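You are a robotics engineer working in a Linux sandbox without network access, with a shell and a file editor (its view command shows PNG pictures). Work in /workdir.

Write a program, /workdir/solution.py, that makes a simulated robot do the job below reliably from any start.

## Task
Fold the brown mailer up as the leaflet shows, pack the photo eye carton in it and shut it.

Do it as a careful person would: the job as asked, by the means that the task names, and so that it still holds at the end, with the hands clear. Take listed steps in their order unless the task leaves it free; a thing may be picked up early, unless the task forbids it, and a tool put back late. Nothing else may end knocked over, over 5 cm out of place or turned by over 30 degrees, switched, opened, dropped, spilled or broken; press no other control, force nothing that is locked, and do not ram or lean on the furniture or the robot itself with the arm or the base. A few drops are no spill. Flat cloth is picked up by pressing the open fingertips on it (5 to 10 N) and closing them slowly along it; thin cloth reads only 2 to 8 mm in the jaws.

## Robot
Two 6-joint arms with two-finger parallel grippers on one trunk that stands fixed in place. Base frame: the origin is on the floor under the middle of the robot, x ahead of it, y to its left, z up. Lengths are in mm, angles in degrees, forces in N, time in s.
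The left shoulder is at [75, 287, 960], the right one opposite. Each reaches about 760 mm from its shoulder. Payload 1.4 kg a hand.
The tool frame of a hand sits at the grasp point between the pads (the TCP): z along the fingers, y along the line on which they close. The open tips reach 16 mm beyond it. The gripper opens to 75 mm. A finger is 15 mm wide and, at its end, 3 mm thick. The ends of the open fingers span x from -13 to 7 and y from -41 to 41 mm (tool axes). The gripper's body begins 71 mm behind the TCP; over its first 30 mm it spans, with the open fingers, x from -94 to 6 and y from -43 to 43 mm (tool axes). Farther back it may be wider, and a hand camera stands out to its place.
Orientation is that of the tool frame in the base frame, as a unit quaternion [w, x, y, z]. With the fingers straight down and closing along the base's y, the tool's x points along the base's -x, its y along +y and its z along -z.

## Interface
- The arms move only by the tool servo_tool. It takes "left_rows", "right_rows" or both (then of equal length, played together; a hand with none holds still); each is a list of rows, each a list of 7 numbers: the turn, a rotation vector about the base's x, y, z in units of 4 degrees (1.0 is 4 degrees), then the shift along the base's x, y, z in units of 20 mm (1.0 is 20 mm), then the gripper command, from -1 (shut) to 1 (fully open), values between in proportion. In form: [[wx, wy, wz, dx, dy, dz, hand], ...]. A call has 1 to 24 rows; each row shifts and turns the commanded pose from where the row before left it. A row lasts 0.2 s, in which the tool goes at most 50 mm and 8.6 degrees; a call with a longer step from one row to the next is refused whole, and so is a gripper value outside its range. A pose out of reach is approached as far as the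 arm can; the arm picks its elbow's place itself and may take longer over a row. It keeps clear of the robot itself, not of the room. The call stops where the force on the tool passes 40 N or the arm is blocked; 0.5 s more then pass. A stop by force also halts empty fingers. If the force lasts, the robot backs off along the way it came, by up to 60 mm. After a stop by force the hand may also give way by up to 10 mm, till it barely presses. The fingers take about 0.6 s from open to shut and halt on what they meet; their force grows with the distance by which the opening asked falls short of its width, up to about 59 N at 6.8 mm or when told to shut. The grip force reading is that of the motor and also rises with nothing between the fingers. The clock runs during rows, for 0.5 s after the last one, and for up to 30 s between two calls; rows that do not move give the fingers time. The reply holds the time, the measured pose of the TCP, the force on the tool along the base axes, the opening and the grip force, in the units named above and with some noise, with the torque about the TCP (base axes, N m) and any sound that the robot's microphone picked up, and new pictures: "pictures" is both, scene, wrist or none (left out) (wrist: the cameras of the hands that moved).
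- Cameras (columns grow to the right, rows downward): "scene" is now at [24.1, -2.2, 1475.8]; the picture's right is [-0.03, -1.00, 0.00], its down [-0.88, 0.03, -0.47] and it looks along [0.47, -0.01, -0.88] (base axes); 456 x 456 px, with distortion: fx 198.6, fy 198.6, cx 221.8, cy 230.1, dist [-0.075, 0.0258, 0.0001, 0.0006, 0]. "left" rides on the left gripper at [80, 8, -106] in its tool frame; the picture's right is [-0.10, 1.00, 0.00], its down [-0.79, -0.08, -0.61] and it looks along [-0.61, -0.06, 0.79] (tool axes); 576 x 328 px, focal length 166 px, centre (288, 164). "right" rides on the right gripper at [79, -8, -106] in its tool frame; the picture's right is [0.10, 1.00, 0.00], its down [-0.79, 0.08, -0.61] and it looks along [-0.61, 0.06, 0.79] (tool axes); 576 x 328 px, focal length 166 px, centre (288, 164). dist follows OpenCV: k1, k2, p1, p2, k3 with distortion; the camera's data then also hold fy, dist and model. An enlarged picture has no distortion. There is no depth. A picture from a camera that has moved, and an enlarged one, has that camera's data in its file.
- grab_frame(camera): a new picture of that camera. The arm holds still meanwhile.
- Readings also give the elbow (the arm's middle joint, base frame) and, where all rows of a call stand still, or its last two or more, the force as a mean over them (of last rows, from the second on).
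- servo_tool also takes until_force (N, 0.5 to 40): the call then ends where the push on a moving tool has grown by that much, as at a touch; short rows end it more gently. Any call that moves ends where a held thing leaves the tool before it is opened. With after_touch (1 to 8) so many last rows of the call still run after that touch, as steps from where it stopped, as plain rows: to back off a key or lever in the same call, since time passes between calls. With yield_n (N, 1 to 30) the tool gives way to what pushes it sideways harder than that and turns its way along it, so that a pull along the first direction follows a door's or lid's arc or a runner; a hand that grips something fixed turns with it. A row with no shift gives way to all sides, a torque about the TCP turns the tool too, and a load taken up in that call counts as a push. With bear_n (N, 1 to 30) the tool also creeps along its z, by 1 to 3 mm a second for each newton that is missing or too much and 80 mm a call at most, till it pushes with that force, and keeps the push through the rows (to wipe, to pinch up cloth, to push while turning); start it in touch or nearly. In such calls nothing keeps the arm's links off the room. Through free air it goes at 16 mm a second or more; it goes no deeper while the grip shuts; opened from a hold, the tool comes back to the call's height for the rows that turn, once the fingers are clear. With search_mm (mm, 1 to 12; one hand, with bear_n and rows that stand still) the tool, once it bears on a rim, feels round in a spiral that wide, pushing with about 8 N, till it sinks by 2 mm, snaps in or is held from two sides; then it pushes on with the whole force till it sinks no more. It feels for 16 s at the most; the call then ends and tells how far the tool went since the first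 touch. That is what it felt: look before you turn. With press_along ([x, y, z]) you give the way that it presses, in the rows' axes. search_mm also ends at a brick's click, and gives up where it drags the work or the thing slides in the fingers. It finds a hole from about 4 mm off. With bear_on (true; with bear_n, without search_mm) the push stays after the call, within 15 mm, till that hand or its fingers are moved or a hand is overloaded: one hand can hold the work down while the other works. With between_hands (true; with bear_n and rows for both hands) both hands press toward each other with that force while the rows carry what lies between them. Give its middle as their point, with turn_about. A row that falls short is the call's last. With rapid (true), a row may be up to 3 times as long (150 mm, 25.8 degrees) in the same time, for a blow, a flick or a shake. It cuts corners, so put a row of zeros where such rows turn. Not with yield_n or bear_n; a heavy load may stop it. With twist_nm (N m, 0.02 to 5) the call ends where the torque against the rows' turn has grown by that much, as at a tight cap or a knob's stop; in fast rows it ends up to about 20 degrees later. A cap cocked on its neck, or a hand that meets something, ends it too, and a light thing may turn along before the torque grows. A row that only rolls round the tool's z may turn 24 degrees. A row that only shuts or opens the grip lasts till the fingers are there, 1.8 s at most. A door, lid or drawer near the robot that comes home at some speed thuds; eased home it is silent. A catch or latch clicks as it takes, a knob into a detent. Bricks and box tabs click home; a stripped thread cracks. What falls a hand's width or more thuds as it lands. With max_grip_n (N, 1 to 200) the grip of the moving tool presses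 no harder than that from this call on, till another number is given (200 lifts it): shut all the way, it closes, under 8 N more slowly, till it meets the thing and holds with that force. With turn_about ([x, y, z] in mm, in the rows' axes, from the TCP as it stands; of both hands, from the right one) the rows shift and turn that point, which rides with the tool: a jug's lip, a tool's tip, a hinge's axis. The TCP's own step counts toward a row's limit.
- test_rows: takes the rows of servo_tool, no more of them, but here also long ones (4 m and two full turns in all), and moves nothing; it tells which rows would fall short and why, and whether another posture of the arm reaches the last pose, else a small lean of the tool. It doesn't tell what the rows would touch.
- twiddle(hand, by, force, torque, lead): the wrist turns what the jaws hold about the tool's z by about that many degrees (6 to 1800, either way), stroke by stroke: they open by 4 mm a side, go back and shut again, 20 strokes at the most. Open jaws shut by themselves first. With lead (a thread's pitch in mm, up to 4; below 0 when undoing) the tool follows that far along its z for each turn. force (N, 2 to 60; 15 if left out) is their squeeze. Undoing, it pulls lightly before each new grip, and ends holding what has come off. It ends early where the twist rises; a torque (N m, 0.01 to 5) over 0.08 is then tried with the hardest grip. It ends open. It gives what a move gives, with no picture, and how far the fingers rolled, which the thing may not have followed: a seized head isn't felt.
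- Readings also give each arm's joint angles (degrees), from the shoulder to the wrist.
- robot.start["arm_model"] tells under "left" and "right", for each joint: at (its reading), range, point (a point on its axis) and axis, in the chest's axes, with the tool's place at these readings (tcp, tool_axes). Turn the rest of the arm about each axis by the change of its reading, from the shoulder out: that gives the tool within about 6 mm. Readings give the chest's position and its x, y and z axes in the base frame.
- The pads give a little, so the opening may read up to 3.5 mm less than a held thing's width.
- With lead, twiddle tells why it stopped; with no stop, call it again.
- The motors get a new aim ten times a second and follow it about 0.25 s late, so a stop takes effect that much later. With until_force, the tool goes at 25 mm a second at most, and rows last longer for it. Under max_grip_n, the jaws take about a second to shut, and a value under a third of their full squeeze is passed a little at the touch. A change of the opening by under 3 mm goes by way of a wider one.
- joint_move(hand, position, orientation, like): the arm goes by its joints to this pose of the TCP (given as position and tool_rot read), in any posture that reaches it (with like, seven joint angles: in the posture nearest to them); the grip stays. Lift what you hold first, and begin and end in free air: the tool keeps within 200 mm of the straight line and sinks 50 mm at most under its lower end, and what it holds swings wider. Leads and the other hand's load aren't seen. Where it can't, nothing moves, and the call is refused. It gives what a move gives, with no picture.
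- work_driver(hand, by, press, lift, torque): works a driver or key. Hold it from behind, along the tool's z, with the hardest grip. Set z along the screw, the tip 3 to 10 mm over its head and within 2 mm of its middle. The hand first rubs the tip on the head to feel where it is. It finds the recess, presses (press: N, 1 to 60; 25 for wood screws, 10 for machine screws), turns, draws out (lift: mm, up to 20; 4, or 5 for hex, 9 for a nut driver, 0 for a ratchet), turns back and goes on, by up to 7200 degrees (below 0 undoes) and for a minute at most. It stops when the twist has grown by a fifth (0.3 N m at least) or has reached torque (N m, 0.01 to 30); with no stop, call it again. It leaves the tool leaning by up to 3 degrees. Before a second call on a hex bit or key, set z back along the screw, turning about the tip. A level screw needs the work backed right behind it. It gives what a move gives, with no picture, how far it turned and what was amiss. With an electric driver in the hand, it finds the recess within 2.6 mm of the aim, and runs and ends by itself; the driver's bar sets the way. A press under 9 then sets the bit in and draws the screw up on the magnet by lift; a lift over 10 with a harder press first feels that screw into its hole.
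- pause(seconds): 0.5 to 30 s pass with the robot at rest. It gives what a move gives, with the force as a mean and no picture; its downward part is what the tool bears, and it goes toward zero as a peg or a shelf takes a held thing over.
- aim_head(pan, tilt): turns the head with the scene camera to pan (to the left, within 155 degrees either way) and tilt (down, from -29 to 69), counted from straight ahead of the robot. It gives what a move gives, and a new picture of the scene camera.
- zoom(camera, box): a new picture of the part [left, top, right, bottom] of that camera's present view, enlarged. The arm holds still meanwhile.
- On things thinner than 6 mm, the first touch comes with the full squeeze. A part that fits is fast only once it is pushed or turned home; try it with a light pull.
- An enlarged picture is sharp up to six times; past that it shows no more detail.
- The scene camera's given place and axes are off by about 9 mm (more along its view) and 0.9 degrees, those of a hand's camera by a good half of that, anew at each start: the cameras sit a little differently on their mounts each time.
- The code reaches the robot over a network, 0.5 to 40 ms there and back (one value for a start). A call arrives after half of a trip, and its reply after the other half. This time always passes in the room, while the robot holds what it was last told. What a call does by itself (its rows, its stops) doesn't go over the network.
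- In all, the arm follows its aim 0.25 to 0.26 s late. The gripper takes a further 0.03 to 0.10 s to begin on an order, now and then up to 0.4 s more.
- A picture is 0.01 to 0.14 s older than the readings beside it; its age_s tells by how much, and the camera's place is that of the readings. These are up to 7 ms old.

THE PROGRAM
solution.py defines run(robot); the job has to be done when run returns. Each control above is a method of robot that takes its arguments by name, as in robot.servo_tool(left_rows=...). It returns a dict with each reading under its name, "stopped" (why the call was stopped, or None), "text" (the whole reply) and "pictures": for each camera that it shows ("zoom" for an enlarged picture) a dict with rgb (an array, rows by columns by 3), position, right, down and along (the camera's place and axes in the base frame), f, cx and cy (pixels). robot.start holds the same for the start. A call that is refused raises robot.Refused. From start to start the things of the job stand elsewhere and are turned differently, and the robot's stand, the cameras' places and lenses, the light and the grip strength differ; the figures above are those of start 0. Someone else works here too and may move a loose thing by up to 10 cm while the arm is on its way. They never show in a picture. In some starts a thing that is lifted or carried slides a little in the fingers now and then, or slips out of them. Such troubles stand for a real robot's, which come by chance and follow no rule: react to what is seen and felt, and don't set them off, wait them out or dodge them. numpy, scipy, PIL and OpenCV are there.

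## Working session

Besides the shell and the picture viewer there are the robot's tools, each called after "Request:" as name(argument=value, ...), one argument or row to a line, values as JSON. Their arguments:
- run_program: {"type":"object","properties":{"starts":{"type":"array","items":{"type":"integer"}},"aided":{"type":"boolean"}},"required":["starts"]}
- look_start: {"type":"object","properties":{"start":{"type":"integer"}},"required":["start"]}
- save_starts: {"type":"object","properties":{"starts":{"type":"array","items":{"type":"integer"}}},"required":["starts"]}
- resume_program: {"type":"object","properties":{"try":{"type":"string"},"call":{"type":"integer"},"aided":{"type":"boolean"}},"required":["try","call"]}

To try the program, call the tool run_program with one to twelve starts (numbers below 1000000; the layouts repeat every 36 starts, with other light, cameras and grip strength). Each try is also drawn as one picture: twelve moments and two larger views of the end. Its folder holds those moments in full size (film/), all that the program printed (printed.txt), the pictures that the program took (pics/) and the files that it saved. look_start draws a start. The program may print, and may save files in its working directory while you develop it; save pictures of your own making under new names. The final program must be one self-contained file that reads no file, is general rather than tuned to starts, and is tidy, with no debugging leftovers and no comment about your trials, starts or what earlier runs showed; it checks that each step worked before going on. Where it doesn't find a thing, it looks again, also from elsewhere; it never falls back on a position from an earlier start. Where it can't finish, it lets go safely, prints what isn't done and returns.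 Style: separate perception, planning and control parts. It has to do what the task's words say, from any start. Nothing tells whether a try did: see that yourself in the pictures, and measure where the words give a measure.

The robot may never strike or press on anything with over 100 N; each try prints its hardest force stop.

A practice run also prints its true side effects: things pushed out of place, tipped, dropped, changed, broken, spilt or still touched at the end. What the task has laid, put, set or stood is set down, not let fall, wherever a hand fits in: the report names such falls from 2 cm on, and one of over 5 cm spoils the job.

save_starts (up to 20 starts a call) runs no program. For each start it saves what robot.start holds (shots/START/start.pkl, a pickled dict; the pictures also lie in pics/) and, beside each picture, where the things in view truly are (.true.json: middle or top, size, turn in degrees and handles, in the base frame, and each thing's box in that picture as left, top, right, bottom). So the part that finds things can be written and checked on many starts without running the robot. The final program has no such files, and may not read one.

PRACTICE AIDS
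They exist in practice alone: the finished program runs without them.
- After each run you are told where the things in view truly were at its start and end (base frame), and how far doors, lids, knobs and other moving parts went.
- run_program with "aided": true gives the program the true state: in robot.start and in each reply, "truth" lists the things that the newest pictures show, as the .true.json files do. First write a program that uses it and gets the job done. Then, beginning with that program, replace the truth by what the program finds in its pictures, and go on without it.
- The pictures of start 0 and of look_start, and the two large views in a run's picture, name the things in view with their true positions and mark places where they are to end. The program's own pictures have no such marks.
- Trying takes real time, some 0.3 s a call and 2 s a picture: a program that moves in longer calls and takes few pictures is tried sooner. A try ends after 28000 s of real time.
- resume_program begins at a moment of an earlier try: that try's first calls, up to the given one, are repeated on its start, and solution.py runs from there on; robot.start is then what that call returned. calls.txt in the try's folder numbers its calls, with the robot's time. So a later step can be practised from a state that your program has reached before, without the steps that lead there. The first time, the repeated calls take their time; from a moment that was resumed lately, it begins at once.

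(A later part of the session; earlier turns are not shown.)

```bash
cd /workdir && cat src/h_job.py
```

```text
# ----------------------------------------------------------------------------------- the job

WORK_AREA = vec(470, 40, TABLE)
GLANCES = (0, 62), (25, 55), (-25, 55)
LOOSE_CREASES = 'back', 'front', 'left outer', 'right outer'


def require(condition, complaint):
    if not condition:
        raise Failure(complaint)


class Job:
    """The steps of the job. Each one checks its result and can be begun anew with parked hands."""

    def __init__(self, robot):
        self.hands = Hands(robot)
        self.eyes = Eyes(robot, self.hands)
        self.mailer = self.carton = self.planner = self.places = None
        self.holder = self.grip = self.leaning_hand = None
        self.retries = self.clicks_before = 0
        self.left_to_do = [
            ('find the mailer and the carton', 'survey'), ('learn where the hands are', 'calibrate'),
            ('make room for the work', 'make_room'), ('crease the front and back walls', 'crease_walls'),
            ('stand the back wall up', 'raise_back'), ('stand the front wall up', 'raise_front'),
            *[(f'{text} on the {hand}', step, hand) for hand in HANDS
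              for text, step in (('fold the ears in', 'tuck_ears'), ('lock the side wall', 'lock_side'))],
            ('pack the carton', 'pack'), *[(f'fold the {hand} wing', 'fold_wing', hand) for hand in HANDS],
            ('fold the flap', 'fold_flap'), ('shut the lid', 'shut_lid')]

    def work(self):
        while self.left_to_do:
            self.attempt(*self.left_to_do[0])
            self.left_to_do.pop(0)

    def attempt(self, text, step, *arguments, tries=4):
        for self.retries in range(tries):
            try:
                if self.retries and self.mailer:
                    self.mailer = self.mailer.bent({wall: min(self.mailer.angle(wall), 90) for wall in WALLS_UP})
                    self.look(doubtful=['front'], search=True)
                return getattr(self, step)(*arguments)
            except Failure as failure:
                print(f'Trouble in the step "{text}": {failure}.')
                self.withdraw()
                if isinstance(failure, TooNear) and self.places:
                    self.planner.stand += 10
                    self.places, _ = self.planner.places(self.mailer.place, self.cartons())
        raise Failure(text)

    def withdraw(self):
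        """Let go of everything and park both hands."""
        for hand in sorted(HANDS, key=lambda hand: hand in (self.holder, self.leaning_hand)):
            for shift in (None, (20, 0, 80), (60, 50 * -SIGN[hand], 40), None):
                try:
                    self.hands.back_off(hand, shift)
                    self.hands.park(hand)
                    break
                except Failure:
                    continue
        self.holder = self.leaning_hand = None

    def play(self, *strokes):
        self.hands.play(placed(chain(*strokes), self.mailer.place))

    def cartons(self):
        """The carton, as long as it lies on the table."""
        return [self.carton] if self.carton else []

    def distance_from(self, stage):
        return np.abs((self.mailer.place.values() - self.places[stage].values()) * vec(1, 1, 3)).max()

    def own_tip(self, hand):
        return self.mailer.place.local(self.hands.tip(hand)) * vec(SIGN[hand], 1, 1)

    # Looking

    def fits(self, expected, doubtful, search):
        """Fits of the mailer's model, ever less trusting: as expected, with loose creases, anywhere near."""
        start, changed = self.mailer.bent(expected), tuple(expected)
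        loose = [name for name in NAMES if name.split()[-1] in CREASE_SCAN and name in (*LOOSE_CREASES, *changed, *doubtful)]
        if not search:
            view = self.eyes.scene(np.vstack([start.points(), self.mailer.points()]), 30)
            yield measure_mailer(view, start, changed, doubtful)
            yield measure_mailer(view, self.mailer, changed, loose)
        for shape, scanned, reach in ((start, doubtful, 130), (self.mailer, loose, 130), (self.mailer, doubtful, 300)):
            shape = search_mailer(self.eyes.scene(shape.points(), reach + 10), shape, reach, np.arange(-45, 46, 5))
            yield measure_mailer(self.eyes.scene(shape.points(), 30), shape, changed, scanned)

    def look(self, expected=None, doubtful=(), search=False):
        """Measure the mailer anew, starting from the expected angles; doubtful creases are scanned."""
        best, top = None, 0.15
        for mailer, quality in self.fits(expected or {}, doubtful, search):
            if quality > top:
                best, top = mailer, quality + 0.06
            if top > 0.66:
                break
        require(best, 'the mailer does not look as it should')
        self.mailer = best

    def find_blank(self):
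        wide = self.eyes.scene(WORK_AREA[None], 520)
        mailer = search_mailer(wide, Mailer(Place(*WORK_AREA[:2], 0), {}), 330, np.arange(-180, 180, 5))
        close = self.eyes.scene(mailer.points(), 45)
        mailer, _ = fit_mailer(close, mailer, {})
        found = locate_camera(close, mailer.place, vec(12, 12, 12, 0.9, 0.9, 0.9))
        if found:
            self.eyes.learn(found[0])
            self.mailer = mailer
        return found

    def find_carton(self):
        """Find the yellow carton: where it was, then on the whole table, then with the head turned."""
        home = self.hands.reply['head pan, tilt']
        for glance in ('near', 'wide', *GLANCES[1:]):
            if glance in GLANCES:
                self.eyes.aim(*glance)
            near = glance == 'near' and self.carton
            view = self.eyes.scene(self.carton.corners(), 130) if near else self.eyes.scene(WORK_AREA[None], 620)
            carton, miss = find_carton(view, view.yellow, last=self.carton)
            if carton and (not near or miss > 2.5):
                view = self.eyes.scene(carton.corners(), 70)
                carton, miss = find_carton(view, view.yellow, last=self.carton)
            if glance in GLANCES:
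                self.eyes.aim(*home)
            if miss < 6:
                self.carton = carton
                return
        raise Failure('the photo eye carton is not to be seen')

    def survey(self):
        self.hands.park(*HANDS)
        for glance in (None, *GLANCES):
            if glance:
                self.eyes.aim(*glance)
            if self.find_blank():
                break
        require(self.mailer, 'the mailer is not to be seen')
        wide = self.eyes.scene(self.mailer.place.world([(0, 0, 0)]) + vec(110, -60, 0), 470)
        edge, (green, _) = find_edge(wide, self.mailer.place), find_carton(wide, wide.green)
        require(edge, 'the edge of the table is not to be seen')
        self.planner = Planner(self.hands.arms, edge, find_leaflet(wide, self.mailer, edge), [green] if green else [])
        self.find_carton()

    def calibrate(self, chosen=slice(None)):
        """Fit each arm's errors to what its camera sees of the flat blank."""
        for hand, arm in self.hands.arms.items():
            place, sightings = self.mailer.place, []
            for goal in list(self.planner.lookouts(hand, place))[chosen]:
                self.hands.play([stroke(hand, goal, speed=35, spin=7), stroke(hand, goal)])
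                view, mount = self.eyes.wrist(hand)
                found = locate_camera(view, place, vec(15, 15, 15, 4, 4, 4))
                if found:
                    weight = np.linalg.inv(np.linalg.cholesky(found[1] + np.diag(vec(0.5, 0.5, 0.4, 0.09, 0.09, 0.08) ** 2)))
                    sightings.append(Sighting(self.hands.joints(hand), self.hands.lead(hand), mount, view.position,
                                              view.rot, weight))
                    arm.learn(arm.sightings + sightings)
            self.hands.play([stroke(hand, raised(self.hands.goal[hand], 70), speed=35)])
            self.hands.park(hand)
            self.look()
            unmoved = np.abs(self.mailer.place.values() - place.values()).max() < 2.5
            arm.sightings += sightings if unmoved else []
            arm.learn(arm.sightings)
            require(len(arm.sightings) >= 4, 'the hand did not get enough views of the blank')

    # Sliding and holding

    def carton_offset(self):
        """Where the hand's camera sees the carton, from where it is thought to be; None if it is elsewhere."""
        view, _ = self.eyes.wrist('right')
        seen, miss = find_carton(view, view.glaring_yellow, last=self.carton)
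        if miss < 15 and abs(wrap(seen.place.yaw - self.carton.place.yaw, 180)) < 14:
            offset = self.carton.place.local(seen.place.origin)
            if (np.abs(offset) < (26, 13, 1)).all():
                return self.carton.place.rot @ (offset * vec(0.4, 1, 0))
        if miss < 5:
            self.carton = seen
        return None

    def slide_carton(self, target):
        outline = self.carton._replace(place=Place(0, 0, 0)).shell() - TABLE * EZ
        route = self.planner.route(outline, self.carton.place, target, [self.mailer])
        paths = {'right': self.planner.pressing('right', route, (0, 0, self.carton.size[2]), 24, [self.mailer], 5)[0]}
        self.hands.hover(paths, 90)
        self.hands.play([stroke('right', raised(drawn_back(paths['right'][0], 35), 12)._replace(force=NO_FORCE))])
        if self.carton_offset() is None:
            self.hands.hover(paths, 90)
        else:
            self.hands.hover(paths, 20)
            self.hands.drag(paths)
            self.carton = self.carton._replace(place=target)
        self.hands.park('right')
        self.find_carton()

    def make_room(self):
        """Plan the places of the work, and slide the carton aside if it is in their way or badly placed for packing."""
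        for _ in range(3):
            self.places, margin = self.planner.places(self.mailer.place, [self.carton])
            places, better = (self.places, margin) if margin > 0.75 else self.planner.places(self.mailer.place, [])
            if better < margin + 0.2 and self.planner.packing(self.carton, self.planner.tray_at(self.places))[1] > 0.35:
                return
            spot = self.planner.picking_spot(self.carton, self.mailer, self.planner.tray_at(places), self.planner.workroom(places))
            if np.linalg.norm(spot.origin - self.carton.place.origin) < 25:
                return
            self.slide_carton(spot)
        self.places, _ = self.planner.places(self.mailer.place, [self.carton])

    def slide_to_edge(self):
        """Slide the blank till its front wall overhangs the table."""
        target = self.places['scoop']
        for slack in (0, 0, 1, 2, 3, 4):
            start = self.mailer.place
            overhang = -self.planner.edge.beyond(start.world((SCOOP_GRIP.x, -109.3, 0)))
            miss = np.abs((start.values() - target.values()) * vec(1, 1, 4)).max()
            if -7 - slack < overhang - OVERHANG < 11 + 2 * slack and miss < 18 + 4 * slack:
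                return
            route = self.planner.route(card_points(self.mailer.angles, RIM[::4]), start, target, [self.carton])
            paths = self.planner.drag_blank(route, [self.carton])
            self.hands.hover(paths, 100, 30)
            self.look()
            if np.linalg.norm(self.mailer.place.origin - start.origin) < 12:
                self.hands.drag(paths)
                self.mailer = self.mailer._replace(place=target)
            else:
                self.hands.hover(paths, 100)
            self.hands.park(*HANDS)
            self.look(search=True)
        raise Failure('the blank does not slide to the edge')

    def check_grip(self):
        """Make sure that the holder still pinches the front wall, and note where."""
        rot, shift = panel_poses(self.mailer.angles)['front']
        x, y, z = (self.own_tip(self.holder) - shift) @ rot
        require(0.8 < self.hands.opening(self.holder) < 5 and abs(z) < 12 and -104 < y < -66,
                'the front wall is not between the fingers')
        self.grip = self.grip._replace(x=x, y=y)

    def let_go(self):
        hand = self.holder or self.leaning_hand
        if hand:
            self.play(leave_front(hand, self.grip, self.mailer.angle('front')) if self.holder else leave_wall(hand))
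            self.holder = self.leaning_hand = None
            self.hands.park(hand)

    def pinch_front(self, hand, stage):
        """Get the front wall between the fingers; a flat one is scooped up at the table's edge."""
        self.let_go()
        self.look()
        self.grip, angle = SCOOP_GRIP if stage == 'walls' else HOLD_GRIP[hand], self.mailer.angle('front')
        if angle < 38:
            self.slide_to_edge()
            if abs(self.mailer.angle('back')) + abs(angle) < 5:
                self.calibrate(slice(1, None, 2))
                self.slide_to_edge()
            self.holder = hand
            self.play(scoop_front())
            self.look({'front': 52})
        else:
            self.holder, end = hand, 90 if angle > 70 else angle
            self.play(take_front(hand, self.grip, angle), [stroke(hand, front_grip(self.grip, end, 6))])
            self.look({'front': end})
        self.check_grip()

    def bring(self, stage, hand):
        """Hold the mailer by its front wall at the place of a stage."""
        if self.holder != hand:
            self.pinch_front(hand, stage)
        start, target = self.mailer.place, self.places[stage]
        if self.distance_from(stage) > (9 if self.retries else 16):
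            angle = 55 if self.mailer.angle('front') < 75 else 90
            self.hands.park(OTHER[hand])
            hold = front_grip(self.grip, angle)
            outline = card_points(self.mailer.angles, RIM[::4])
            self.hands.play(carry(hand, hold, self.planner.route(outline, start, target, self.cartons(), hand, hold)))
            self.mailer = self.mailer._replace(place=target)
            self.look({'front': angle - 1})
            self.check_grip()

    def lean_on(self, hand):
        """Hold the tray by the top of a side wall, anew if the hand has slid off."""
        def steady():
            return self.leaning_hand == hand and abs(self.own_tip(hand)[2] - WALL_HOLD[hand].tip[2]) < 7

        if not steady():
            self.let_go()
            self.hands.park(*HANDS)
            self.look()
            if self.distance_from('lid') > 30 and self.lid_tilt() < 30:
                self.bring('lid', 'left')
                self.let_go()
                self.look()
            self.leaning_hand = hand
            self.play(hold_wall(hand))
            self.hands.wait(1.5)
            self.look()
            require(steady(), 'the hand has missed the side wall')

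    # Folding

    def crease_walls(self):
        self.bring('walls', 'right')
        self.play(pitch_floor(self.grip))
        self.look({'front': 70, 'back': 30}, ['back'])
        require(self.mailer.angle('back') > 15, 'the back wall is not creased')
        self.check_grip()

    def raise_back(self):
        self.bring('walls', 'right')
        self.play(push_back_over(self.grip, self.mailer.angle('back')))
        self.play(crush_back(self.grip, self.own_tip('left')))
        self.look({'front': 92, 'back': 85, 'left back ear': -20, 'right back ear': -20}, ['back'])
        require(self.mailer.angle('back') > 72, 'the back wall does not stand')
        self.check_grip()

    def raise_front(self):
        self.bring('walls', 'right')
        self.play(push_front_over(self.grip))
        self.holder = None
        self.look({'front': 130})
        self.play(crush_front(self.own_tip('right')))
        self.hands.park(*HANDS)
        ears = [f'{hand} front ear' for hand in HANDS]
        self.look({'front': 85, **dict.fromkeys(ears, -12)}, ['front', *ears])
        require(self.mailer.angle('front') > 69, 'the front wall does not stand')

    def tuck_ears(self, hand):
        ears, self.clicks_before = [f'{hand} {wall} ear' for wall in ('front', 'back')], self.hands.clicks
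        self.bring(hand, OTHER[hand])
        self.play(fold_ears(hand, self.mailer.angle(ears[0])))
        self.look({ear: 80 for ear in ears}, ['back', *ears])
        require(min(map(self.mailer.angle, ears)) > 55, 'an ear sticks out')
        self.check_grip()

    def clicks(self):
        """How many tabs of the present side wall have been heard to click home."""
        return self.hands.clicks - self.clicks_before

    def side_stands(self, hand):
        scanned = [f'{hand} outer'] if self.clicks() else [f'{hand} inner', f'{hand} outer']
        self.look({**side_angles(hand, self.clicks() > 0), 'back': 85}, scanned)
        return self.mailer.angle(f'{hand} outer') > 80

    def fold_side(self, hand):
        outer, top, inner = (f'{hand} {name}' for name in ('outer', 'top', 'inner'))
        self.bring(hand, OTHER[hand])
        for _ in range(2):
            if self.mailer.angle(outer) < 14:
                self.play(roll_box(self.holder, self.grip))
                self.look({outer: 20}, [outer])
                self.check_grip()
        require(self.mailer.angle(outer) > 10, 'the side wall is not creased')
        if self.mailer.angle(outer) < 75 and self.mailer.angle(top) + self.mailer.angle(inner) < 22:
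            self.play(raise_side(hand), stand_lid_up(hand), bend_side_in(hand))
        else:
            self.play(regain_side(hand))
        self.play(roll_side_in(hand))
        for _ in range(4):
            if self.clicks() < 2 and self.own_tip(hand)[2] < 40:
                self.play(squeeze_side(hand, self.own_tip(hand)[2]))
                self.play(rub_side_down(hand, self.grip, self.own_tip(hand)[2]))
        self.play(leave_side(hand, self.own_tip(hand)[2]))

    def lock_side(self, hand):
        if not (self.retries and self.side_stands(hand) and self.clicks()):
            self.clicks_before = self.hands.clicks
            self.fold_side(hand)
        if self.side_stands(hand) and self.clicks() < 2:
            self.play(press_side_top(hand))
            self.side_stands(hand)
        require(self.clicks() and self.mailer.angle(f'{hand} outer') > 80, 'the tabs have not clicked home')
        self.mailer = self.mailer.bent(side_angles(hand))

    # Packing and shutting

    def carton_is_packed(self):
        view = self.eyes.scene(self.mailer.points(), 30)
        carton, miss = find_carton(view, view.yellow, 2 * HALF)
        return carton and miss < 8 and (np.abs(self.mailer.place.local(carton.corners()))[:, :2] < (92, 62)).all()

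    def reach_carton(self):
        """Bring the open hand over the carton; gives the goals to grip it, carry it and set it down."""
        for need in (0.25, 0.1, -0.1, -0.3, -0.5, -0.5):
            self.find_carton()
            (grip, via, drop), margin = self.planner.packing(self.carton, self.mailer)
            if margin < need:
                self.slide_carton(self.planner.picking_spot(self.carton, self.mailer, self.mailer))
                self.look()
                continue
            self.hands.play([stroke('right', raised(grip, 60), speed=30, spin=8, settle=3)])
            offset = self.carton_offset()
            if offset is not None:
                return moved(grip, *offset), via, drop
            self.hands.park('right')
        raise Failure('the hand does not get at the carton')

    def pack(self):
        def held():
            return self.hands.opening('right') > width - 4.5

        if self.holder:
            self.bring('lid', self.holder)
            self.let_go()
        self.hands.park(*HANDS)
        self.look()
        if self.carton_is_packed():
            self.carton = None
            return
        grip, via, drop = self.reach_carton()
        drop, width = to_own(drop, self.mailer.place, 'right'), self.carton.size[1]
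        way = way_into_tray(drop)
        try:
            self.hands.play(grip_carton(grip, width, via))
            require(held(), 'the carton is not between the fingers')
            self.play([stroke('right', raised(way[0], 0, width - 6), speed=15)])
            self.look()
            require(held(), 'the carton has slipped from the fingers')
            self.play(lower_carton(way, drop, width))
            require(self.own_tip('right')[2] < drop.tip[2] + 16, 'the carton does not go down into the tray')
        except Failure:
            if held():
                now = self.hands.anchor('right')._replace(force=NO_FORCE)
                self.hands.play(lower_carton([raised(now, TABLE + 85 - now.tip[2]), raised(via, 30)], grip, width))
                self.hands.play(leave_carton(grip))
            raise
        self.play(leave_carton(drop, way[::-1]))
        self.hands.park('right')
        self.look()
        require(self.carton_is_packed(), 'the carton does not lie in the tray')
        self.carton = None

    def lid_angles(self):
        return {name: self.mailer.angle(name) for name in ('back', 'lid')}

    def lid_tilt(self):
        """How far the lid leans forward: 0 when it stands upright, 90 when it is shut."""
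        return sum(self.lid_angles().values()) - 90

    def fold_wing(self, hand):
        wing = f'{hand} wing'
        self.lean_on(OTHER[hand])
        self.look(doubtful=[wing])
        for _ in range(4):
            if self.mailer.angle(wing) < 85:
                creased = self.mailer.angle(wing) > 25
                self.play(crush_wing(hand, self.lid_angles(), self.mailer.angle(wing)) if creased
                          else bend_wing(hand, self.lid_angles()))
                self.hands.park(hand)
                self.look({wing: 92 if creased else 47}, [wing, 'lid'])
                self.lean_on(OTHER[hand])
        require(self.mailer.angle(wing) > 81 - 2 * self.retries, 'the wing sticks out')

    def fold_flap(self):
        self.lean_on('left')
        self.play(bend_flap('right', self.lid_angles(), max(self.mailer.angle('flap'), 0)))
        self.hands.park('right')
        self.look({'flap': 56, 'lid': 3, 'back': 87}, ['lid'])
        require(self.mailer.angle('flap') > 35, 'the flap is not creased')

    def lid_is_shut(self):
        self.look({'back': 90, 'lid': 90, 'flap': 90}, ['lid'])
        return self.lid_tilt() > 85 and lid_is_down(self.eyes.scene(self.mailer.points(), 30), self.mailer)

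    def prepare_lid(self):
        """After a failure: stand the lid up again unless its flap is in, and fold anew what has sprung back."""
        wings = {hand: f'{hand} wing' for hand in HANDS}
        self.look({'lid': 52, 'flap': 45}, ['lid', 'flap'])
        if self.lid_tilt() > 66:
            return
        if self.lid_tilt() > 20:
            self.lean_on('left')
            self.play(lift_lid('right', self.lid_tilt(), np.clip(self.mailer.angle('flap'), 35, 55)))
            self.hands.park('right')
            self.look({'lid': 5, 'flap': 45}, ['lid', 'flap'])
            require(self.lid_tilt() < 30, 'the lid does not stand')
        self.look(doubtful=list(wings.values()))
        for hand, wing in wings.items():
            if self.mailer.angle(wing) < 83:
                self.fold_wing(hand)
        self.mailer = self.mailer.bent({'flap': np.clip(self.mailer.angle('flap'), 35, 55)})
        self.fold_flap()

    def shut_lid(self):
        def now():
            return to_own(self.hands.anchor('right'), self.mailer.place, 'right')

        if self.retries:
            if self.lid_is_shut():
                return
            self.prepare_lid()
        self.lean_on('left')
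        if self.lid_tilt() < 66:
            self.play(lower_lid('right', self.lid_tilt(), self.mailer.angle('flap')))
            self.play(enter_flap('right', now()))
            across = now()
            self.play(release_flap('right', across), press_lid('right', lid_hold(across)[1]))
        else:
            self.play(reach_lid('right', self.lid_tilt()), press_lid('right'))
        self.hands.park('right')
        self.let_go()
        require(self.lid_is_shut(), 'the lid does not stay shut')


def run(robot):
    job = Job(robot)
    try:
        job.work()
        print('The mailer is folded, packed and shut.')
    except (Failure, robot.Refused) as trouble:
        job.withdraw()
        print(f'Gave up ({trouble}). Not done:', '; '.join(step[0] for step in job.left_to_do))
```

```bash
cd /workdir && cat src/f_places.py
```

```text
# ----------------------------------------------------------------------- planning: the places

STAND = 150.0    # no part of a low arm may come nearer to the robot's stand
AMPLE = 2.0      # margins count in units of what is needed; more than this is no better
OVERHANG = 25
DRAG_SPOTS = [(x * s, y) for s in (1, -1) for x, y in ((60, -25), (60, 25), (120, 30), (120, -30), (178, 0), (55, 135), (55, 190))]
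PARK = {'left': Goal(vec(230, 480, 930), axes(-EZ, -EX), 0, NO_FORCE),
        'right': Goal(vec(250, -450, 930), axes(-EZ, -EX), 0, NO_FORCE)}
WALLS_UP = {'back': 88, 'front': 90}
Stage = namedtuple('Stage', 'angles rests strokes')


def side_angles(hand, locked=True):
    """The creases of a side when it is locked, or when it has been rolled in and has sprung open."""
    return {f'{hand} {name}': 90 if locked else angle
            for name, angle in (('front ear', 81), ('back ear', 81), ('outer', 50), ('top', 25), ('inner', 60))}


def stages():
    """For each part of the work: the mailer's shape, the points that must lie on the table, the strokes."""
    def side(hand):
        holder, grip = OTHER[hand], HOLD_GRIP[OTHER[hand]]
        strokes = chain([stroke(holder, front_grip(grip, 90, 8))], fold_ears(hand), roll_box(holder, grip),
                        raise_side(hand), stand_lid_up(hand), bend_side_in(hand), roll_side_in(hand),
                        squeeze_side(hand, 17), rub_side_down(hand, grip, 20), leave_side(hand))
        if hand == 'left':
            strokes = chain(strokes, leave_front(holder, grip), take_front(hand, HOLD_GRIP[hand], 90))
        return Stage({**WALLS_UP, **(side_angles('left') if hand == 'right' else {})},
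                     [(SIGN[holder] * (grip.x + 12), -66, 0)] + [(SIGN[hand] * x, -50, 0) for x in (110, 160)], strokes)

    floor = [(x, y, 0) for x in (-102, 102) for y in (-65, 65)]
    grip, lid, across = SCOOP_GRIP, {'back': 87, 'lid': 0}, on_lid(60, 73, 28, 40, 0)
    walls = chain(pitch_floor(grip), push_back_over(grip, 30), crush_back(grip, vec(68, 27, 38)), push_front_over(grip),
                  crush_front(vec(80, -27, 37)), take_front('right', HOLD_GRIP['right'], 86))
    shutting = chain(leave_front('left', HOLD_GRIP['left']), hold_wall('right'), bend_wing('left', lid),
                     crush_wing('left', lid), hold_wall('left'), bend_wing('right', lid), crush_wing('right', lid),
                     bend_flap('right', lid), lower_lid('right', 0, 53), enter_flap('right', across),
                     release_flap('right', on_lid(71, 73, 39, 40, 0)), press_lid('right'))
    return {'scoop': Stage({}, [], scoop_front()), 'walls': Stage({}, floor, walls), 'left': side('left'),
            'right': side('right'),
            'lid': Stage({**WALLS_UP, **side_angles('left'), **side_angles('right')},
                         [(x, -56, 0) for x in (-93, 93)], shutting)}


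def moments(strokes):
    """Each goal of the strokes as (hand, goal, the other hand's goal at that time)."""
    now = {}
    for item in strokes:
        now.update({hand: goals[-1] for hand, goals in item.paths.items()})
        for hand, goals in item.paths.items():
            yield from ((hand, goal, now.get(OTHER[hand]) if goal is goals[-1] else None) for goal in goals)


def best_option(options, checks, margin):
    """Of rows (most margin, cost, option), the one whose least margin less its cost is the greatest."""
    best, choice, checks = -np.inf, None, list(checks)
    for most, cost, option in sorted(options, key=lambda row: row[1] - row[0]):
        if most - cost <= best:
            break
        for index, check in enumerate(checks):
            most = min(most, margin(option, check))
            if most - cost <= best + 0.03:
                checks.insert(0, checks.pop(index))
                break
        else:
            best, choice = most - cost, (option, most)
    if choice is None:
        raise Failure('there is no room on the table')
    return choice


class Planner:
    """Chooses where and how to work, so that the arms reach and nothing else is touched."""

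    def __init__(self, arms, edge, leaflet, others):
        self.arms, self.edge, self.leaflet, self.others, self.stand = arms, edge, leaflet, others, STAND
        self.stages = {name: stage._replace(strokes=list(stage.strokes)) for name, stage in stages().items()}

    def room(self, points, cartons=()):
        """How far these points are from the leaflet, the other things and these cartons."""
        gaps = [sin(36) * (points[..., 2] - TABLE) - cos(36) * self.leaflet.beyond(points)]
        return np.min(gaps + [carton.gap(points) for carton in (*self.others, *cartons)], 0)

    def balls(self, hand, goal):
        """The balls of an arm at a goal, and its margin to its joints' limits and to the stand."""
        arm = self.arms[hand]
        q, limit = arm.readings(goal.tip, goal.rot)
        centres, radii = arm.spheres(q + arm.errors[:6])
        lead = q + arm.give(q, arm.bearable(q, goal.force)) if goal.force.any() else q
        aimed = arm.spheres(lead)[0] if goal.force.any() else centres - arm.errors[12:15]
        stand = (np.maximum(aimed[:, 0] - self.stand, aimed[:, 2] - 910) - radii).min()
        limit = min(limit, (lead - Arm.LOW).min(), (Arm.HIGH - lead).min())
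        return centres + arm.errors[12:15], radii, min(limit / 12, stand / 20)

    def margin(self, hand, goal, other=None, cartons=()):
        centres, radii, margin = self.balls(hand, goal)
        margin = min(margin, (self.room(centres, cartons) - radii).min() / 15 + 0.5)
        if other is not None:
            others, sizes, _ = self.balls(OTHER[hand], other)
            gap = (np.linalg.norm(centres[:, None] - others, axis=2) - radii[:, None] - sizes).min()
            margin = min(margin, (gap + 30) / 15)
        return margin

    def place_for(self, name, near, cartons):
        """The best place of the mailer for a stage, and its margin."""
        stage, normal, options = self.stages[name], self.edge.normal, []
        outline = card_points(stage.angles, np.vstack([RIM[RIM[:, 5] < 0][::3, :3], GRID[::11]]))
        for yaw in bearing(normal) - 90 + np.arange(-56, 17, 6):
            rot = turn(EZ, yaw)
            if stage.rests:
                depths = -(stage.rests @ rot.T @ normal).min() + np.arange(0, 170, 18)
            else:
                depths = [-OVERHANG - rot @ vec(SCOOP_GRIP.x, -109.3, 0) @ normal]
            for depth, x in product(depths, np.arange(290, 480, 12)):
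                place = Place(x, (self.edge.offset + depth - x * normal[0]) / normal[1], yaw)
                room = self.room(place.world(outline), cartons).min()
                cost = np.linalg.norm((place.values() - near.values()) * vec(1, 1, 2)) / 600
                options.append((min((room - 4) / 14, AMPLE), cost, place))

        def margin(place, check):
            hand, goal, other = check
            return self.margin(hand, to_world(goal, place, hand), other and to_world(other, place, OTHER[hand]), cartons)

        return best_option(options, moments(stage.strokes), margin)

    def places(self, start, cartons):
        """A place for each stage, and the least margin of all."""
        places, least = {}, AMPLE
        for name in self.stages:
            start, margin = self.place_for(name, start, cartons)
            places[name], least = start, min(least, margin)
        return places, least

    def route(self, outline, start, end, cartons=(), hand=None, hold=None):
        """Places by which a thing with this outline slides from start to end without meeting the others."""
        def way(via):
            corners = [start, Place(*via, start.yaw), Place(*via, end.yaw), end] if via else [start, end]
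            return [start] + [between(a, b, s) for a, b in zip(corners, corners[1:]) for s in np.arange(1, 7) / 6]

        def merit(via):
            places = way(via)
            room = [self.room(place.world(outline), cartons).min() for place in places]
            steps = np.diff([place.origin for place in places], axis=0)
            reach = min(self.margin(hand, to_world(hold, place, hand)) for place in places[::6]) if hand else AMPLE
            return (min(*room, 15, 30 * reach) + 0.1 * np.minimum(room, 15).mean()
                    - 0.02 * np.linalg.norm(steps, axis=1).sum() - bool(via))

        vias = [between(start, end, 0.5).origin + vec(x, y, 0) for x, y in product(range(-90, 91, 30), repeat=2)]
        return way(max([None] + [tuple(via[:2]) for via in vias if self.edge.beyond(via) > 70], key=merit))

    def pressing(self, hand, route, spot, opening, cartons=(), force=7):
        """The goals of a hand that presses on a spot of a sliding thing, and their margin."""
        def goal(lean, index):
            outward = turn(EZ, lean[1]) @ unit((tips[index] - self.arms[hand].shoulder) * LEVEL)
            rot = axes(outward * sin(lean[0]) - EZ * cos(lean[0]), -outward)
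            way = unit(tips[min(index + 1, len(tips) - 1)] - tips[max(index - 1, 0)])
            return Goal(tips[index] + 7 * sin(lean[0]) * EZ, rot, opening, load(force * (0.65 * way - EZ)))

        def margin(lean, check):
            return self.margin(hand, moved(goal(lean, check[0]), 0, 0, check[1]), cartons=cartons)

        tips = [place.world(spot) for place in route]
        options = [(AMPLE, lean[0] / 60 + abs(lean[1]) / 200, lean) for lean in product((8, 18, 28, 38), (0, -25, 25))]
        checks = [(index, 0) for index in range(0, len(route), 3)] + [(0, 80), (len(route) - 1, 80)]
        lean, least = best_option(options, checks, margin)
        return [goal(lean, index) for index in range(len(route))], least

    def drag_blank(self, route, cartons):
        """The paths of both hands as they press on two spots of the blank that lie well apart."""
        def margin(paths, index):
            return self.margin('right', paths['right'][index], paths['left'][index]) - 0.5

        spots = [(x, y, 2 * HALF) for x, y in DRAG_SPOTS if self.edge.beyond(route[-1].world((x, y, 0))) > 20]
        options = []
        for (left, a), (right, b) in product(*([self.pressing(hand, route, spot, 0, cartons) for spot in spots] for hand in HANDS)):
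            apart = np.array([one.tip - other.tip for one, other in zip(left, right)])
            options.append((min(a, b, np.linalg.norm(apart[0]) / 60 - 2, apart[:, 1].min() / 60),
                            left[0].rot[2, 2] + right[0].rot[2, 2], dict(left=left, right=right)))
        return best_option(options, range(0, len(route), 3), margin)[0]

    def lookouts(self, hand, place):
        """Varied poses from which a hand's camera sees the flat blank."""
        shoulder, middle = self.arms[hand].shoulder, place.world((0, 20, 0))
        middle[0] = max(middle[0], 370)
        outward = unit((middle - shoulder) * LEVEL)
        aside, reach = np.cross(EZ, outward), (middle - shoulder) @ outward
        for out, side, roll, farther, across, height in (
                (30, 0, 0, 0, 0, 120), (12, 25, 70, -40, -50, 70), (45, 0, 85, 30, 60, 70),
                (12, -25, -70, -40, 50, 70), (45, 0, -85, 30, -60, 70), (10, 0, 0, -30, 0, 50)):
            rot = axes(outward * sin(out) / cos(out) + aside * sin(side) / cos(side) - EZ, -outward) @ turn(EZ, roll)
            radius = np.clip(reach + farther, 330, 460 if out < 20 else 560)
            goal = Goal(middle + outward * (radius - reach) + aside * across + EZ * height, rot, 0, NO_FORCE)
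            goals = [moved(goal, shift, 0, 0) for shift in (0, 25, 50, 75)]
            yield from [goal for goal in goals if self.margin(hand, goal) > 0.9][:1]

    def workroom(self, places):
        """Balls, as rows of (x, y, z, radius), that fill what the mailer and the hands take up near the table."""
        rows = []
        for name, place in places.items():
            stage = self.stages[name]
            rows += [(*point, 20) for point in Mailer(place, stage.angles).points(GRID[::7])]
            for hand, goal, _ in moments(stage.strokes):
                rows += list(np.column_stack(self.balls(hand, to_world(goal, place, hand))[:2]))
        return np.array([row for row in rows if row[2] - row[3] < TABLE + 50])

    def spare_spot(self, carton, balls):
        """The nearest place for the carton that is clear of these balls and easy to reach."""
        def merit(place):
            trial = carton._replace(place=place)
            corners = trial.corners()
            room = min((trial.gap(balls[:, :3]) - balls[:, 3]).min() + 15, self.room(corners).min(),
                       1.5 * self.edge.beyond(corners).min() - 15)
            beyond = np.linalg.norm((place.origin - shoulder) * LEVEL) - 500
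            return (20 * min(room - 30, 0) - np.linalg.norm(place.origin - carton.place.origin) - 3 * max(beyond, 0)
                    - 0.3 * abs(wrap(outward - place.yaw, 180)))

        shoulder = self.arms['right'].shoulder
        outward = bearing(carton.place.origin - shoulder)
        yaws = carton.place.yaw + np.clip(wrap(outward - carton.place.yaw, 180), -50, 50) * vec(1, 0.5, 0)
        return max((Place(*(carton.place.origin[:2] + shift), yaw)
                    for shift in product(range(-200, 201, 20), repeat=2) for yaw in yaws), key=merit)

    def picking_spot(self, carton, mailer, tray, workroom=()):
        """The nearest spare spot from which the carton can well be put into the tray."""
        best = None, -np.inf
        for clear in (60, 80, 100, 120):
            around = [(*point, radius) for card, radius in ((mailer, 20), (tray, clear)) for point in card.points(GRID[::7])]
            spot = self.spare_spot(carton, np.array([*workroom, *around]))
            best = max(best, (spot, self.packing(carton._replace(place=spot), tray)[1]), key=lambda row: row[1])
            if best[1] > 0.6:
                break
        return best[0]

    def tray_at(self, places):
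        return Mailer(places['lid'], self.stages['lid'].angles)

    def loaded_margin(self, goal, points, spare=12):
        """The margin of the right arm where it also has to stay off these points and the table."""
        centres, radii, _ = self.balls('right', goal)
        gaps = np.minimum(cdist(centres, points).min(1) - spare, centres[:, 2] - TABLE + 8) - radii
        elbow = self.arms['right'].readings(goal.tip, goal.rot)[0][2]
        return min(self.margin('right', goal), gaps.min() / 12, (elbow - 38) / 12,
                   (hand_gap(goal, points[points[:, 2] > TABLE + 5]).min() - spare) / 5)

    def transfer(self, carton, mailer):
        """The goals at which the carton is gripped and set down in the tray, and their margin."""
        def goals(option):
            flip, tilt, shift, end, roll = option
            rot = turn(EZ, flip) @ leaning(tilt, 0, 0)
            hold = vec(shift, 0, max(carton.size[2] - 18, 8))
            grip = Goal(carton.place.world(hold), carton.place.rot @ rot, min(carton.size[1] + 24, 75), NO_FORCE)
            packed = Place(*mailer.place.world((12, roll / 3, 0))[:2], mailer.place.yaw + end + flip)
            drop = Goal(packed.world(hold + 3.5 * EZ), packed.rot @ rot, carton.size[1] + 10, NO_FORCE)
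            return grip, swung(drop, turn(mailer.place.rot[:, 0], roll), mailer.place.world((0, -carton.size[1] / 2, 3)))

        def margin(option, check):
            share, height = check
            grip, drop = (raised(goal, height) for goal in goals(option))
            if share <= 0:
                return self.loaded_margin(partway(grip, PARK['right'], -share), card)
            return self.loaded_margin(drop, card, 0) if share == 1 else self.margin('right', partway(grip, drop, share))

        card = mailer.points()
        options = [(0.8, roll / 60 + abs(tilt) / 300 + abs(shift) / 60
                    + abs(wrap(mailer.place.yaw + end + flip - carton.place.yaw)) / 600, (flip, tilt, shift, end, roll))
                   for flip, tilt, shift, end, roll in product((0, 180), range(-42, 43, 6), (0, -18, 18), (0, 180), (3, 6, 9))]
        checks = [*product((0, 1), (0, 30, 60)), *product((-0.2, -0.1, 0.25, 0.5, 0.75), [60])]
        option, least = best_option(options, checks, margin)
        return *goals(option), least

    def carrying(self, grip, drop, mailer):
        """The goal by which the carton comes to the side of the tray, and the margin of that way."""
        def way(spot):
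            own = to_own(drop, mailer.place, 'right')
            goals = moved(own, *spot, 40), way_into_tray(own)[0]
            return [raised(grip, 35)] + [to_world(goal, mailer.place, 'right') for goal in goals]

        def margin(spot, check):
            goal = partway(*way(spot)[check[0]:check[0] + 2], check[1])
            return min(self.loaded_margin(goal, card), (cdist([goal.tip], card).min() - 50) / 12)

        card = mailer.points()
        vias = {spot: way(spot)[1] for spot in product((180, 210, 240, 270, 300), (-70, -25, 20, 60, 100, 140))}
        options = [(1.5, np.linalg.norm(via.tip - grip.tip) / 500 + max(40 - self.edge.beyond(via.tip), 0) / 100, spot)
                   for spot, via in vias.items()]
        spot, least = best_option(options, product((0, 1), np.arange(1, 9) / 8), margin)
        return vias[spot], least

    def packing(self, carton, mailer):
        """The goals to grip the carton, carry it and set it down, and their least margin."""
        grip, drop, margin = self.transfer(carton, mailer)
        via, room = self.carrying(grip, drop, mailer)
        return (grip, via, drop), min(margin, room)
```

```bash
cd /workdir && sed -n 330,591p src/e_strokes.py
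```

```text
    under = 45, 10, -98
    yield stroke(hand, at((228, 8, 80), under), at((218, 8, 15), under), settle=2.5)
    yield stroke(hand, at((186, 8, 20), under), at((180, 8, 40), under), speed=10)
    yield stroke(hand, behind(38, under, radius=90), behind(55, (43, 8, -98)), behind(75, (35, 2, -96)),
                 behind(90, (22, -5, -95), 0), speed=10)


def by_finger(tip, lean, opening=75, finger=-1):
    """The goal at which one of the open fingers has its tip here."""
    goal = at(tip, lean, opening)
    return moved(goal, *(finger * goal.rot[:, 1] * opening / 2))


def stand_lid_up(hand):
    """One finger keeps the side wall up while the other pulls the lid forward, which lowers the back ear."""
    def way(*rows):
        return [by_finger((x, y, 95), lean, opening) for x, y, lean, opening in rows]

    yield stroke(hand, *way((97, 30, (26, 0, -90), 20), (98, 40, (32, 0, -60), 75), (100, 40, (36, 0, -30), 75),
                            (101, 36, (38, 0, -5), 75)), speed=15)
    yield stroke(hand, *way((101, -32, (38, 0, -5), 75)), speed=10)
    yield stroke(hand, *way((101, 18, (38, 0, -5), 75), (100, 15, (36, 0, -30), 75), (100, -15, (36, -5, -40), 75),
                            (98, -15, (30, -10, -75), 30), (97, -16, (22, -14, -92), 0)), speed=15)


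def astride(x, z, opening, down=0.0, inward=0.0, tilt=0, y=-6):
    """The fingers on both sides of a side wall, the inner one at x."""
    return at((x + opening / 2, y, z), (tilt, -17, -90), opening, (-inward, 0, -down))


def bend_side_in(hand):
    """Push the inner wall over the ears, and get astride it."""
    def over(angle, lean):
        return at((93 - 36 * sin(angle) + 5 * cos(angle), -16, 54.5 + 36 * cos(angle) + 5 * sin(angle)), lean)

    yield stroke(hand, over(25, (15, -15, -92)), over(50, (8, -17, -90)), over(70, (0, -17, -90)), speed=8)
    yield stroke(hand, astride(57, 68, 46, 2, 2, y=-12), astride(49, 58, 56, 2, y=-10), speed=6)


def regain_side(hand):
    """Raise a side wall that has sprung open again, and get astride it."""
    def outside(angle, tilt, opening=60):
        return by_finger(on_panel('right outer', {'right outer': angle}, (131, -12, -4)), (tilt, -17, -90), opening, 1)

    start = outside(48, 45)
    yield stroke(hand, moved(start, 70, 0, 70), moved(start, 25, 0, 0), speed=25, settle=2)
    yield stroke(hand, start, outside(72, 42), outside(90, 35), outside(90, 15, 55), speed=7)


def roll_side_in(hand):
    """Push the inner wall down while the outer finger keeps the outer wall up."""
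    yield stroke(hand, astride(47, 47, 56, 2, y=-8), astride(50, 38, 48, 2), astride(56, 28, 41, 1.5, tilt=-2), speed=5)
    yield stroke(hand, astride(65, 20, 33, 1, tilt=-4), speed=4)


def squeeze_side(hand, height):
    """Pinch the foot of the double wall while rising, so that its tabs ride over the floor to their slots."""
    rows = (72, 1, 26), (79, 2, 19), (85.5, 3, 12), (86.5, 3, 8), (86.5, 3, 8)
    yield stroke(hand, *[astride(x, height + rise, opening, -1, tilt=-5) for x, rise, opening in rows], speed=2)


def rub_side_down(hand, grip, height):
    """Slide down the double wall, first pinching it and then pressing it outward, to draw the tabs into the slots."""
    rows = (0, 8, 8, 2), (4, 8, 18, 4), (7, 8, 27, 6), (7, 8, 14, 6), (7, 12, 14, 6), (14, 12, 12, 6), (14, 12, 2, 0)
    goals = [astride(86.5, max(height - sink, 5), opening, down, -out, -5) for sink, opening, down, out in rows]
    yield against_holder(grip, [(goal, 87) for goal in goals], hand, speed=4)
    yield stroke(hand, astride(78, 12, 24, tilt=-4), astride(74, 21, 26, tilt=-4), speed=4)


def leave_side(hand, height=20):
    opening = 35 if height < 40 else 60
    yield stroke(hand, astride(89.5 - opening / 2, height, opening), astride(89.5 - opening / 2, 90, opening),
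                 at((200, -10, 125), (20, -10, -85), opening))


def press_side_top(hand, force=14):
    yield stroke(hand, at((200, -10, 125), (20, -10, -85)), astride(85.5, 90, 0), astride(85.5, 68, 0), settle=1)
    yield stroke(hand, astride(85.5, 57, 0), speed=4)
    yield stroke(hand, astride(85.5, 56, 0, force, 2))
    yield stroke(hand, astride(85.5, 57, 0), astride(85.5, 90, 0), at((200, -10, 125), (20, -10, -85)), speed=15)


WALL_HOLD = {'left': at((89, 15, 57), (33, -5, -90)), 'right': at((86, 16, 60), (30, -14, 0))}


def hold_wall(hand, force=24):
    """Hold the tray down by the top of a side wall."""
    hold = WALL_HOLD[hand]
    yield stroke(hand, moved(hold, 90, -30, 70), moved(hold, 45, -20, 50), moved(hold, 0, 0, 10), settle=1)
    yield stroke(hand, hold, speed=4)
    yield stroke(hand, hold._replace(force=load((-0.12 * force, 0, -force))))


def leave_wall(hand):
    hold = WALL_HOLD[hand]
    yield stroke(hand, hold, moved(hold, 0, 0, 13), speed=8)
    yield stroke(hand, moved(hold, 45, -20, 50), moved(hold, 90, -30, 70))


def bend_wing(hand, lid, top=95):
    """Pinch the wing and turn it forward."""
    axis = -panel_poses(lid)['lid'][0][:, 1] * crease_length('right wing')

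    def held(angle, opening=0, back=0, moment=0.0):
        goal = pinch('right wing', {**lid, 'right wing': angle}, (109.4, 178), 45, -1, opening)
        return drawn_back(goal, back)._replace(force=load(moment=axis * moment))

    yield stroke(hand, moved(held(0, 50, 30), 45, 0, 0), held(0, 50, 30), speed=25, settle=2)
    yield stroke(hand, held(0, 50), speed=10)
    yield stroke(hand, held(0))
    yield stroke(hand, held(15, moment=1), held(30, moment=0.6),
                 *[held(a, moment=0.45) for a in np.linspace(30, top, 8)[1:]], speed=5, spin=4)
    rest = 0.58 * top
    yield stroke(hand, *[held(a) for a in np.linspace(top, rest, 4)[1:]])
    yield stroke(hand, held(rest, 16), held(rest, 16, 45), speed=12)


def crush_wing(hand, lid, rest=47):
    """Straddle lid and wing and squeeze them flat, so that the wing will spring back to square."""
    rot = panel_poses(lid)['lid'][0]

    def around(angle, force=0.0, radius=34, out=0, gap=16, width=None):
        opening = (width or radius * sin(angle)) + gap
        goal = pinch('lid', lid, (92.4 + radius * cos(angle) + out, 178), -45, -1, opening)
        return Goal(goal.tip + rot[:, 2] * (opening / 2 - gap), goal.rot, opening,
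                    load(rot @ vec(-sin(angle), 0, cos(angle)) * 0.65 * force))

    start = min(rest - 12, 65)
    yield stroke(hand, moved(around(start, out=22), 0, 0, 12), around(start, out=22), settle=2)
    yield stroke(hand, around(start), around((start + 90) / 2, 1.5, 31), around(90, 2.5, 30), speed=6)
    yield stroke(hand, around(115, 3, 32, gap=14), around(135, 3, 35, gap=9), speed=6)
    yield stroke(hand, around(150, 1, 35, gap=4), *[around(180, 0, 29, gap=1.5, width=6)._replace(opening=3)] * 2, speed=4)
    yield stroke(hand, around(150, gap=6), around(130, gap=10), around(110), around(90), around(70), speed=6)
    yield stroke(hand, around(70, out=35), speed=15)


def bend_flap(hand, lid, start=0, tool=68, back=-52, fore=10):
    """Pinch the flap, turn it forward, and swing the lid back beneath it to fold it further."""
    def held(tilt, turned, opening=0, out=0, moment=0.0, pull=0.0):
        angles = {'back': lid['back'], 'lid': tilt + 90 - lid['back'], 'flap': turned - tilt}
        goal = drawn_back(pinch('flap', angles, (12, 245.7), -38, -1, opening), out)
        return goal._replace(force=load((0, pull * cos(tilt), pull * sin(tilt)), 154 * moment * EX))

    tilt = lid['back'] + lid['lid'] - 90
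    first = min(tilt + start, tool)
    yield stroke(hand, moved(held(tilt, first, 56, 10), 110, 0, 0), held(tilt, first, 56, 10), settle=2)
    yield stroke(hand, held(tilt, first, 56), speed=10)
    yield stroke(hand, held(tilt, first))
    turns = [held(tilt, t, moment=1 if t < 20 else 0.5) for t in (15, 30, 43, 55, tool) if t > first or t == tool]
    yield stroke(hand, *turns, speed=5, spin=4)
    yield stroke(hand, held(tilt - 14, tool, moment=0.5, pull=2),
                 *[held(t, tool, moment=0.6, pull=1.5) for t in np.linspace(-28, back, 3)], speed=6)
    yield stroke(hand, *[held(t, tool, moment=0.3) for t in np.linspace(back, fore, 6)[1:]], speed=8)
    yield stroke(hand, held(0, 60))
    yield stroke(hand, held(0, 60, 20), held(0, 60, 20, 45), speed=12)


def lift_lid(hand, start, flap, back=-32):
    """Push the lid open again by the rim of its flap."""
    def before(tilt, gap=4, drop=22, force=0.0):
        rim = on_panel('flap', {'back': 90, 'lid': tilt, 'flap': flap}, (25, 268.7, 0))
        return at(rim - vec(0, gap, drop), (TUCK_SLANT, 0, 0), 0, (0, force, 0))

    yield stroke(hand, moved(before(start, 26), 130, 0, 40), before(start, 26), settle=2)
    yield stroke(hand, *[before(tilt, force=1.2) for tilt in np.linspace(start, back, 7)], speed=7)
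    yield stroke(hand, before(back / 2), before(5, 15), moved(before(5, 35), 40, 0, 45), speed=12)


def over_lid(rear, tilt, opening, force=(0, 0, 0)):
    """The open hand across lid and flap, with its rear finger on this spot of the lid."""
    rot = turn(EX, tilt)
    return Goal(rear + rot @ vec(0, -opening / 2, 7 * sin(TUCK_SLANT)),
                rot @ axes(-vec(sin(TUCK_SLANT), 0, cos(TUCK_SLANT)), EX), opening, load(force))


def lower_lid(hand, start, flap):
    """Bring the lid down with the rear finger and curl the flap under it with the front one."""
    def lid_frame(tilt, back=91):
        rot, shift = panel_poses({'back': back, 'lid': tilt + 90 - back})['lid']
        return rot, shift + rot @ vec(LID_HINGE[0], 218.7, 0)

    def pushing(tilt, hand_tilt=0, force=0.0, back=91):
        rot, crease = lid_frame(tilt, back)
        return over_lid(crease + rot @ vec(0, -33, -HALF), hand_tilt, 75, rot[:, 2] * force)

    def curling(tilt, angle, rear, radius, inward):
        rot, crease = lid_frame(tilt)
        rear = crease + rot @ vec(0, -rear, -HALF)
        span = rear - crease - rot @ turn(EX, angle) @ vec(0, radius, -HALF)
        return over_lid(rear, bearing(span[1:]), np.linalg.norm(span), (0, inward, -0.8))

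    first = pushing(max(start, 0), back=85)
    yield stroke(hand, moved(first, 0, 10, 50), moved(first, 0, 8, 0), settle=1.5)
    for row in (10, 0, 0.3), (20, 0, 0.5), (35, 0, 0.8), (47, -2, 1), (57, -5, 1):
        if row[0] > start:
            yield stroke(hand, pushing(*row), track=7 if row[0] < 40 else 5)
    rows = (57, min(flap, 70), 33, 37, 0), (57, 75, 34, 36, 0.3), (57, 92, 35, 35, 0.8), (57, 110, 36, 35, 1), (58, 123, 36, 35, 1)
    yield stroke(hand, *[curling(*row) for row in rows], track=4)


def lid_hold(goal):
    """For a hand across the lid: the lid's tilt, the rear finger's radius and the hand's tilt."""
    hand_tilt = bearing(-goal.rot[1:, 1])
    arm = goal.tip - over_lid(LID_HINGE, hand_tilt, goal.opening).tip
    return bearing((arm[2], -arm[1])) + 1.2, np.hypot(*arm[1:]), hand_tilt


def on_lid(tilt, radius, hand_tilt, opening, force):
    return over_lid(LID_HINGE + radius * vec(0, -sin(tilt - 1.2), cos(tilt - 1.2)), hand_tilt, opening,
                    force * vec(0, -cos(tilt), -sin(tilt)))


def enter_flap(hand, now, end=71):
    tilt, radius, hand_tilt = lid_hold(now)
    yield stroke(hand, *[on_lid(tilt + (end - tilt) * s, radius, hand_tilt + (end - tilt) * s, now.opening, 1.2)
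                         for s in (0.5, 1)], track=3)


def release_flap(hand, now):
    tilt, radius, hand_tilt = lid_hold(now)
    yield stroke(hand, on_lid(tilt + 1, radius, hand_tilt - 12, now.opening + 13, 1.3),
                 on_lid(tilt + 3, radius, hand_tilt - 26, now.opening + 27, 1.5), on_lid(tilt + 7, radius, 2, 68, 1.5), track=4)


def reach_lid(hand, tilt, radius=74):
    above = moved(on_lid(tilt, radius, 0, 68, 0), 0, 0, 10)
    yield stroke(hand, moved(above, 120, 0, 70), moved(above, 20, 0, 45), above, settle=1.5)


def press_lid(hand, radius=74):
    yield stroke(hand, on_lid(86, radius, 0, 68, 2), on_lid(93, radius, 0, 68, 3), track=4)
    shut = on_lid(90, radius, 0, 68, 0)
    yield stroke(hand, shut, moved(shut, 0, 0, 20), speed=4)
    yield stroke(hand, moved(shut, 40, 0, 80), moved(shut, 170, 0, 90))


def raised(goal, height, opening=None):
    return moved(goal, 0, 0, height)._replace(opening=goal.opening if opening is None else opening)


def grip_carton(grip, width, via):
    """Pick the carton up and carry it low over the table; these strokes are in the base frame."""
    yield stroke('right', raised(grip, 35), settle=2)
    yield stroke('right', grip, speed=8)
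    yield stroke('right', *[raised(grip, 0, width - 6)] * 2)
    yield stroke('right', raised(grip, 35, width - 6), raised(via, 0, width - 6), speed=15)


def way_into_tray(drop):
    """From beside the tray, well in front of the lid, to above the carton's place in it."""
    return [moved(drop, 165, -25, 70), moved(drop, 0, -25, 70), raised(drop, 62)]


def lower_carton(way, drop, width):
    yield stroke('right', *[raised(goal, 0, width - 6) for goal in (*way, raised(drop, 55))], speed=15, settle=2.5)
    yield stroke('right', raised(drop, 14, width - 6), speed=10)
    yield stroke('right', raised(drop, 0, width - 6)._replace(force=load(-4 * EZ)), speed=4)


def leave_carton(drop, way=()):
    yield stroke('right', raised(drop, 1))
    yield stroke('right', raised(drop, 62), *way, speed=15)
```

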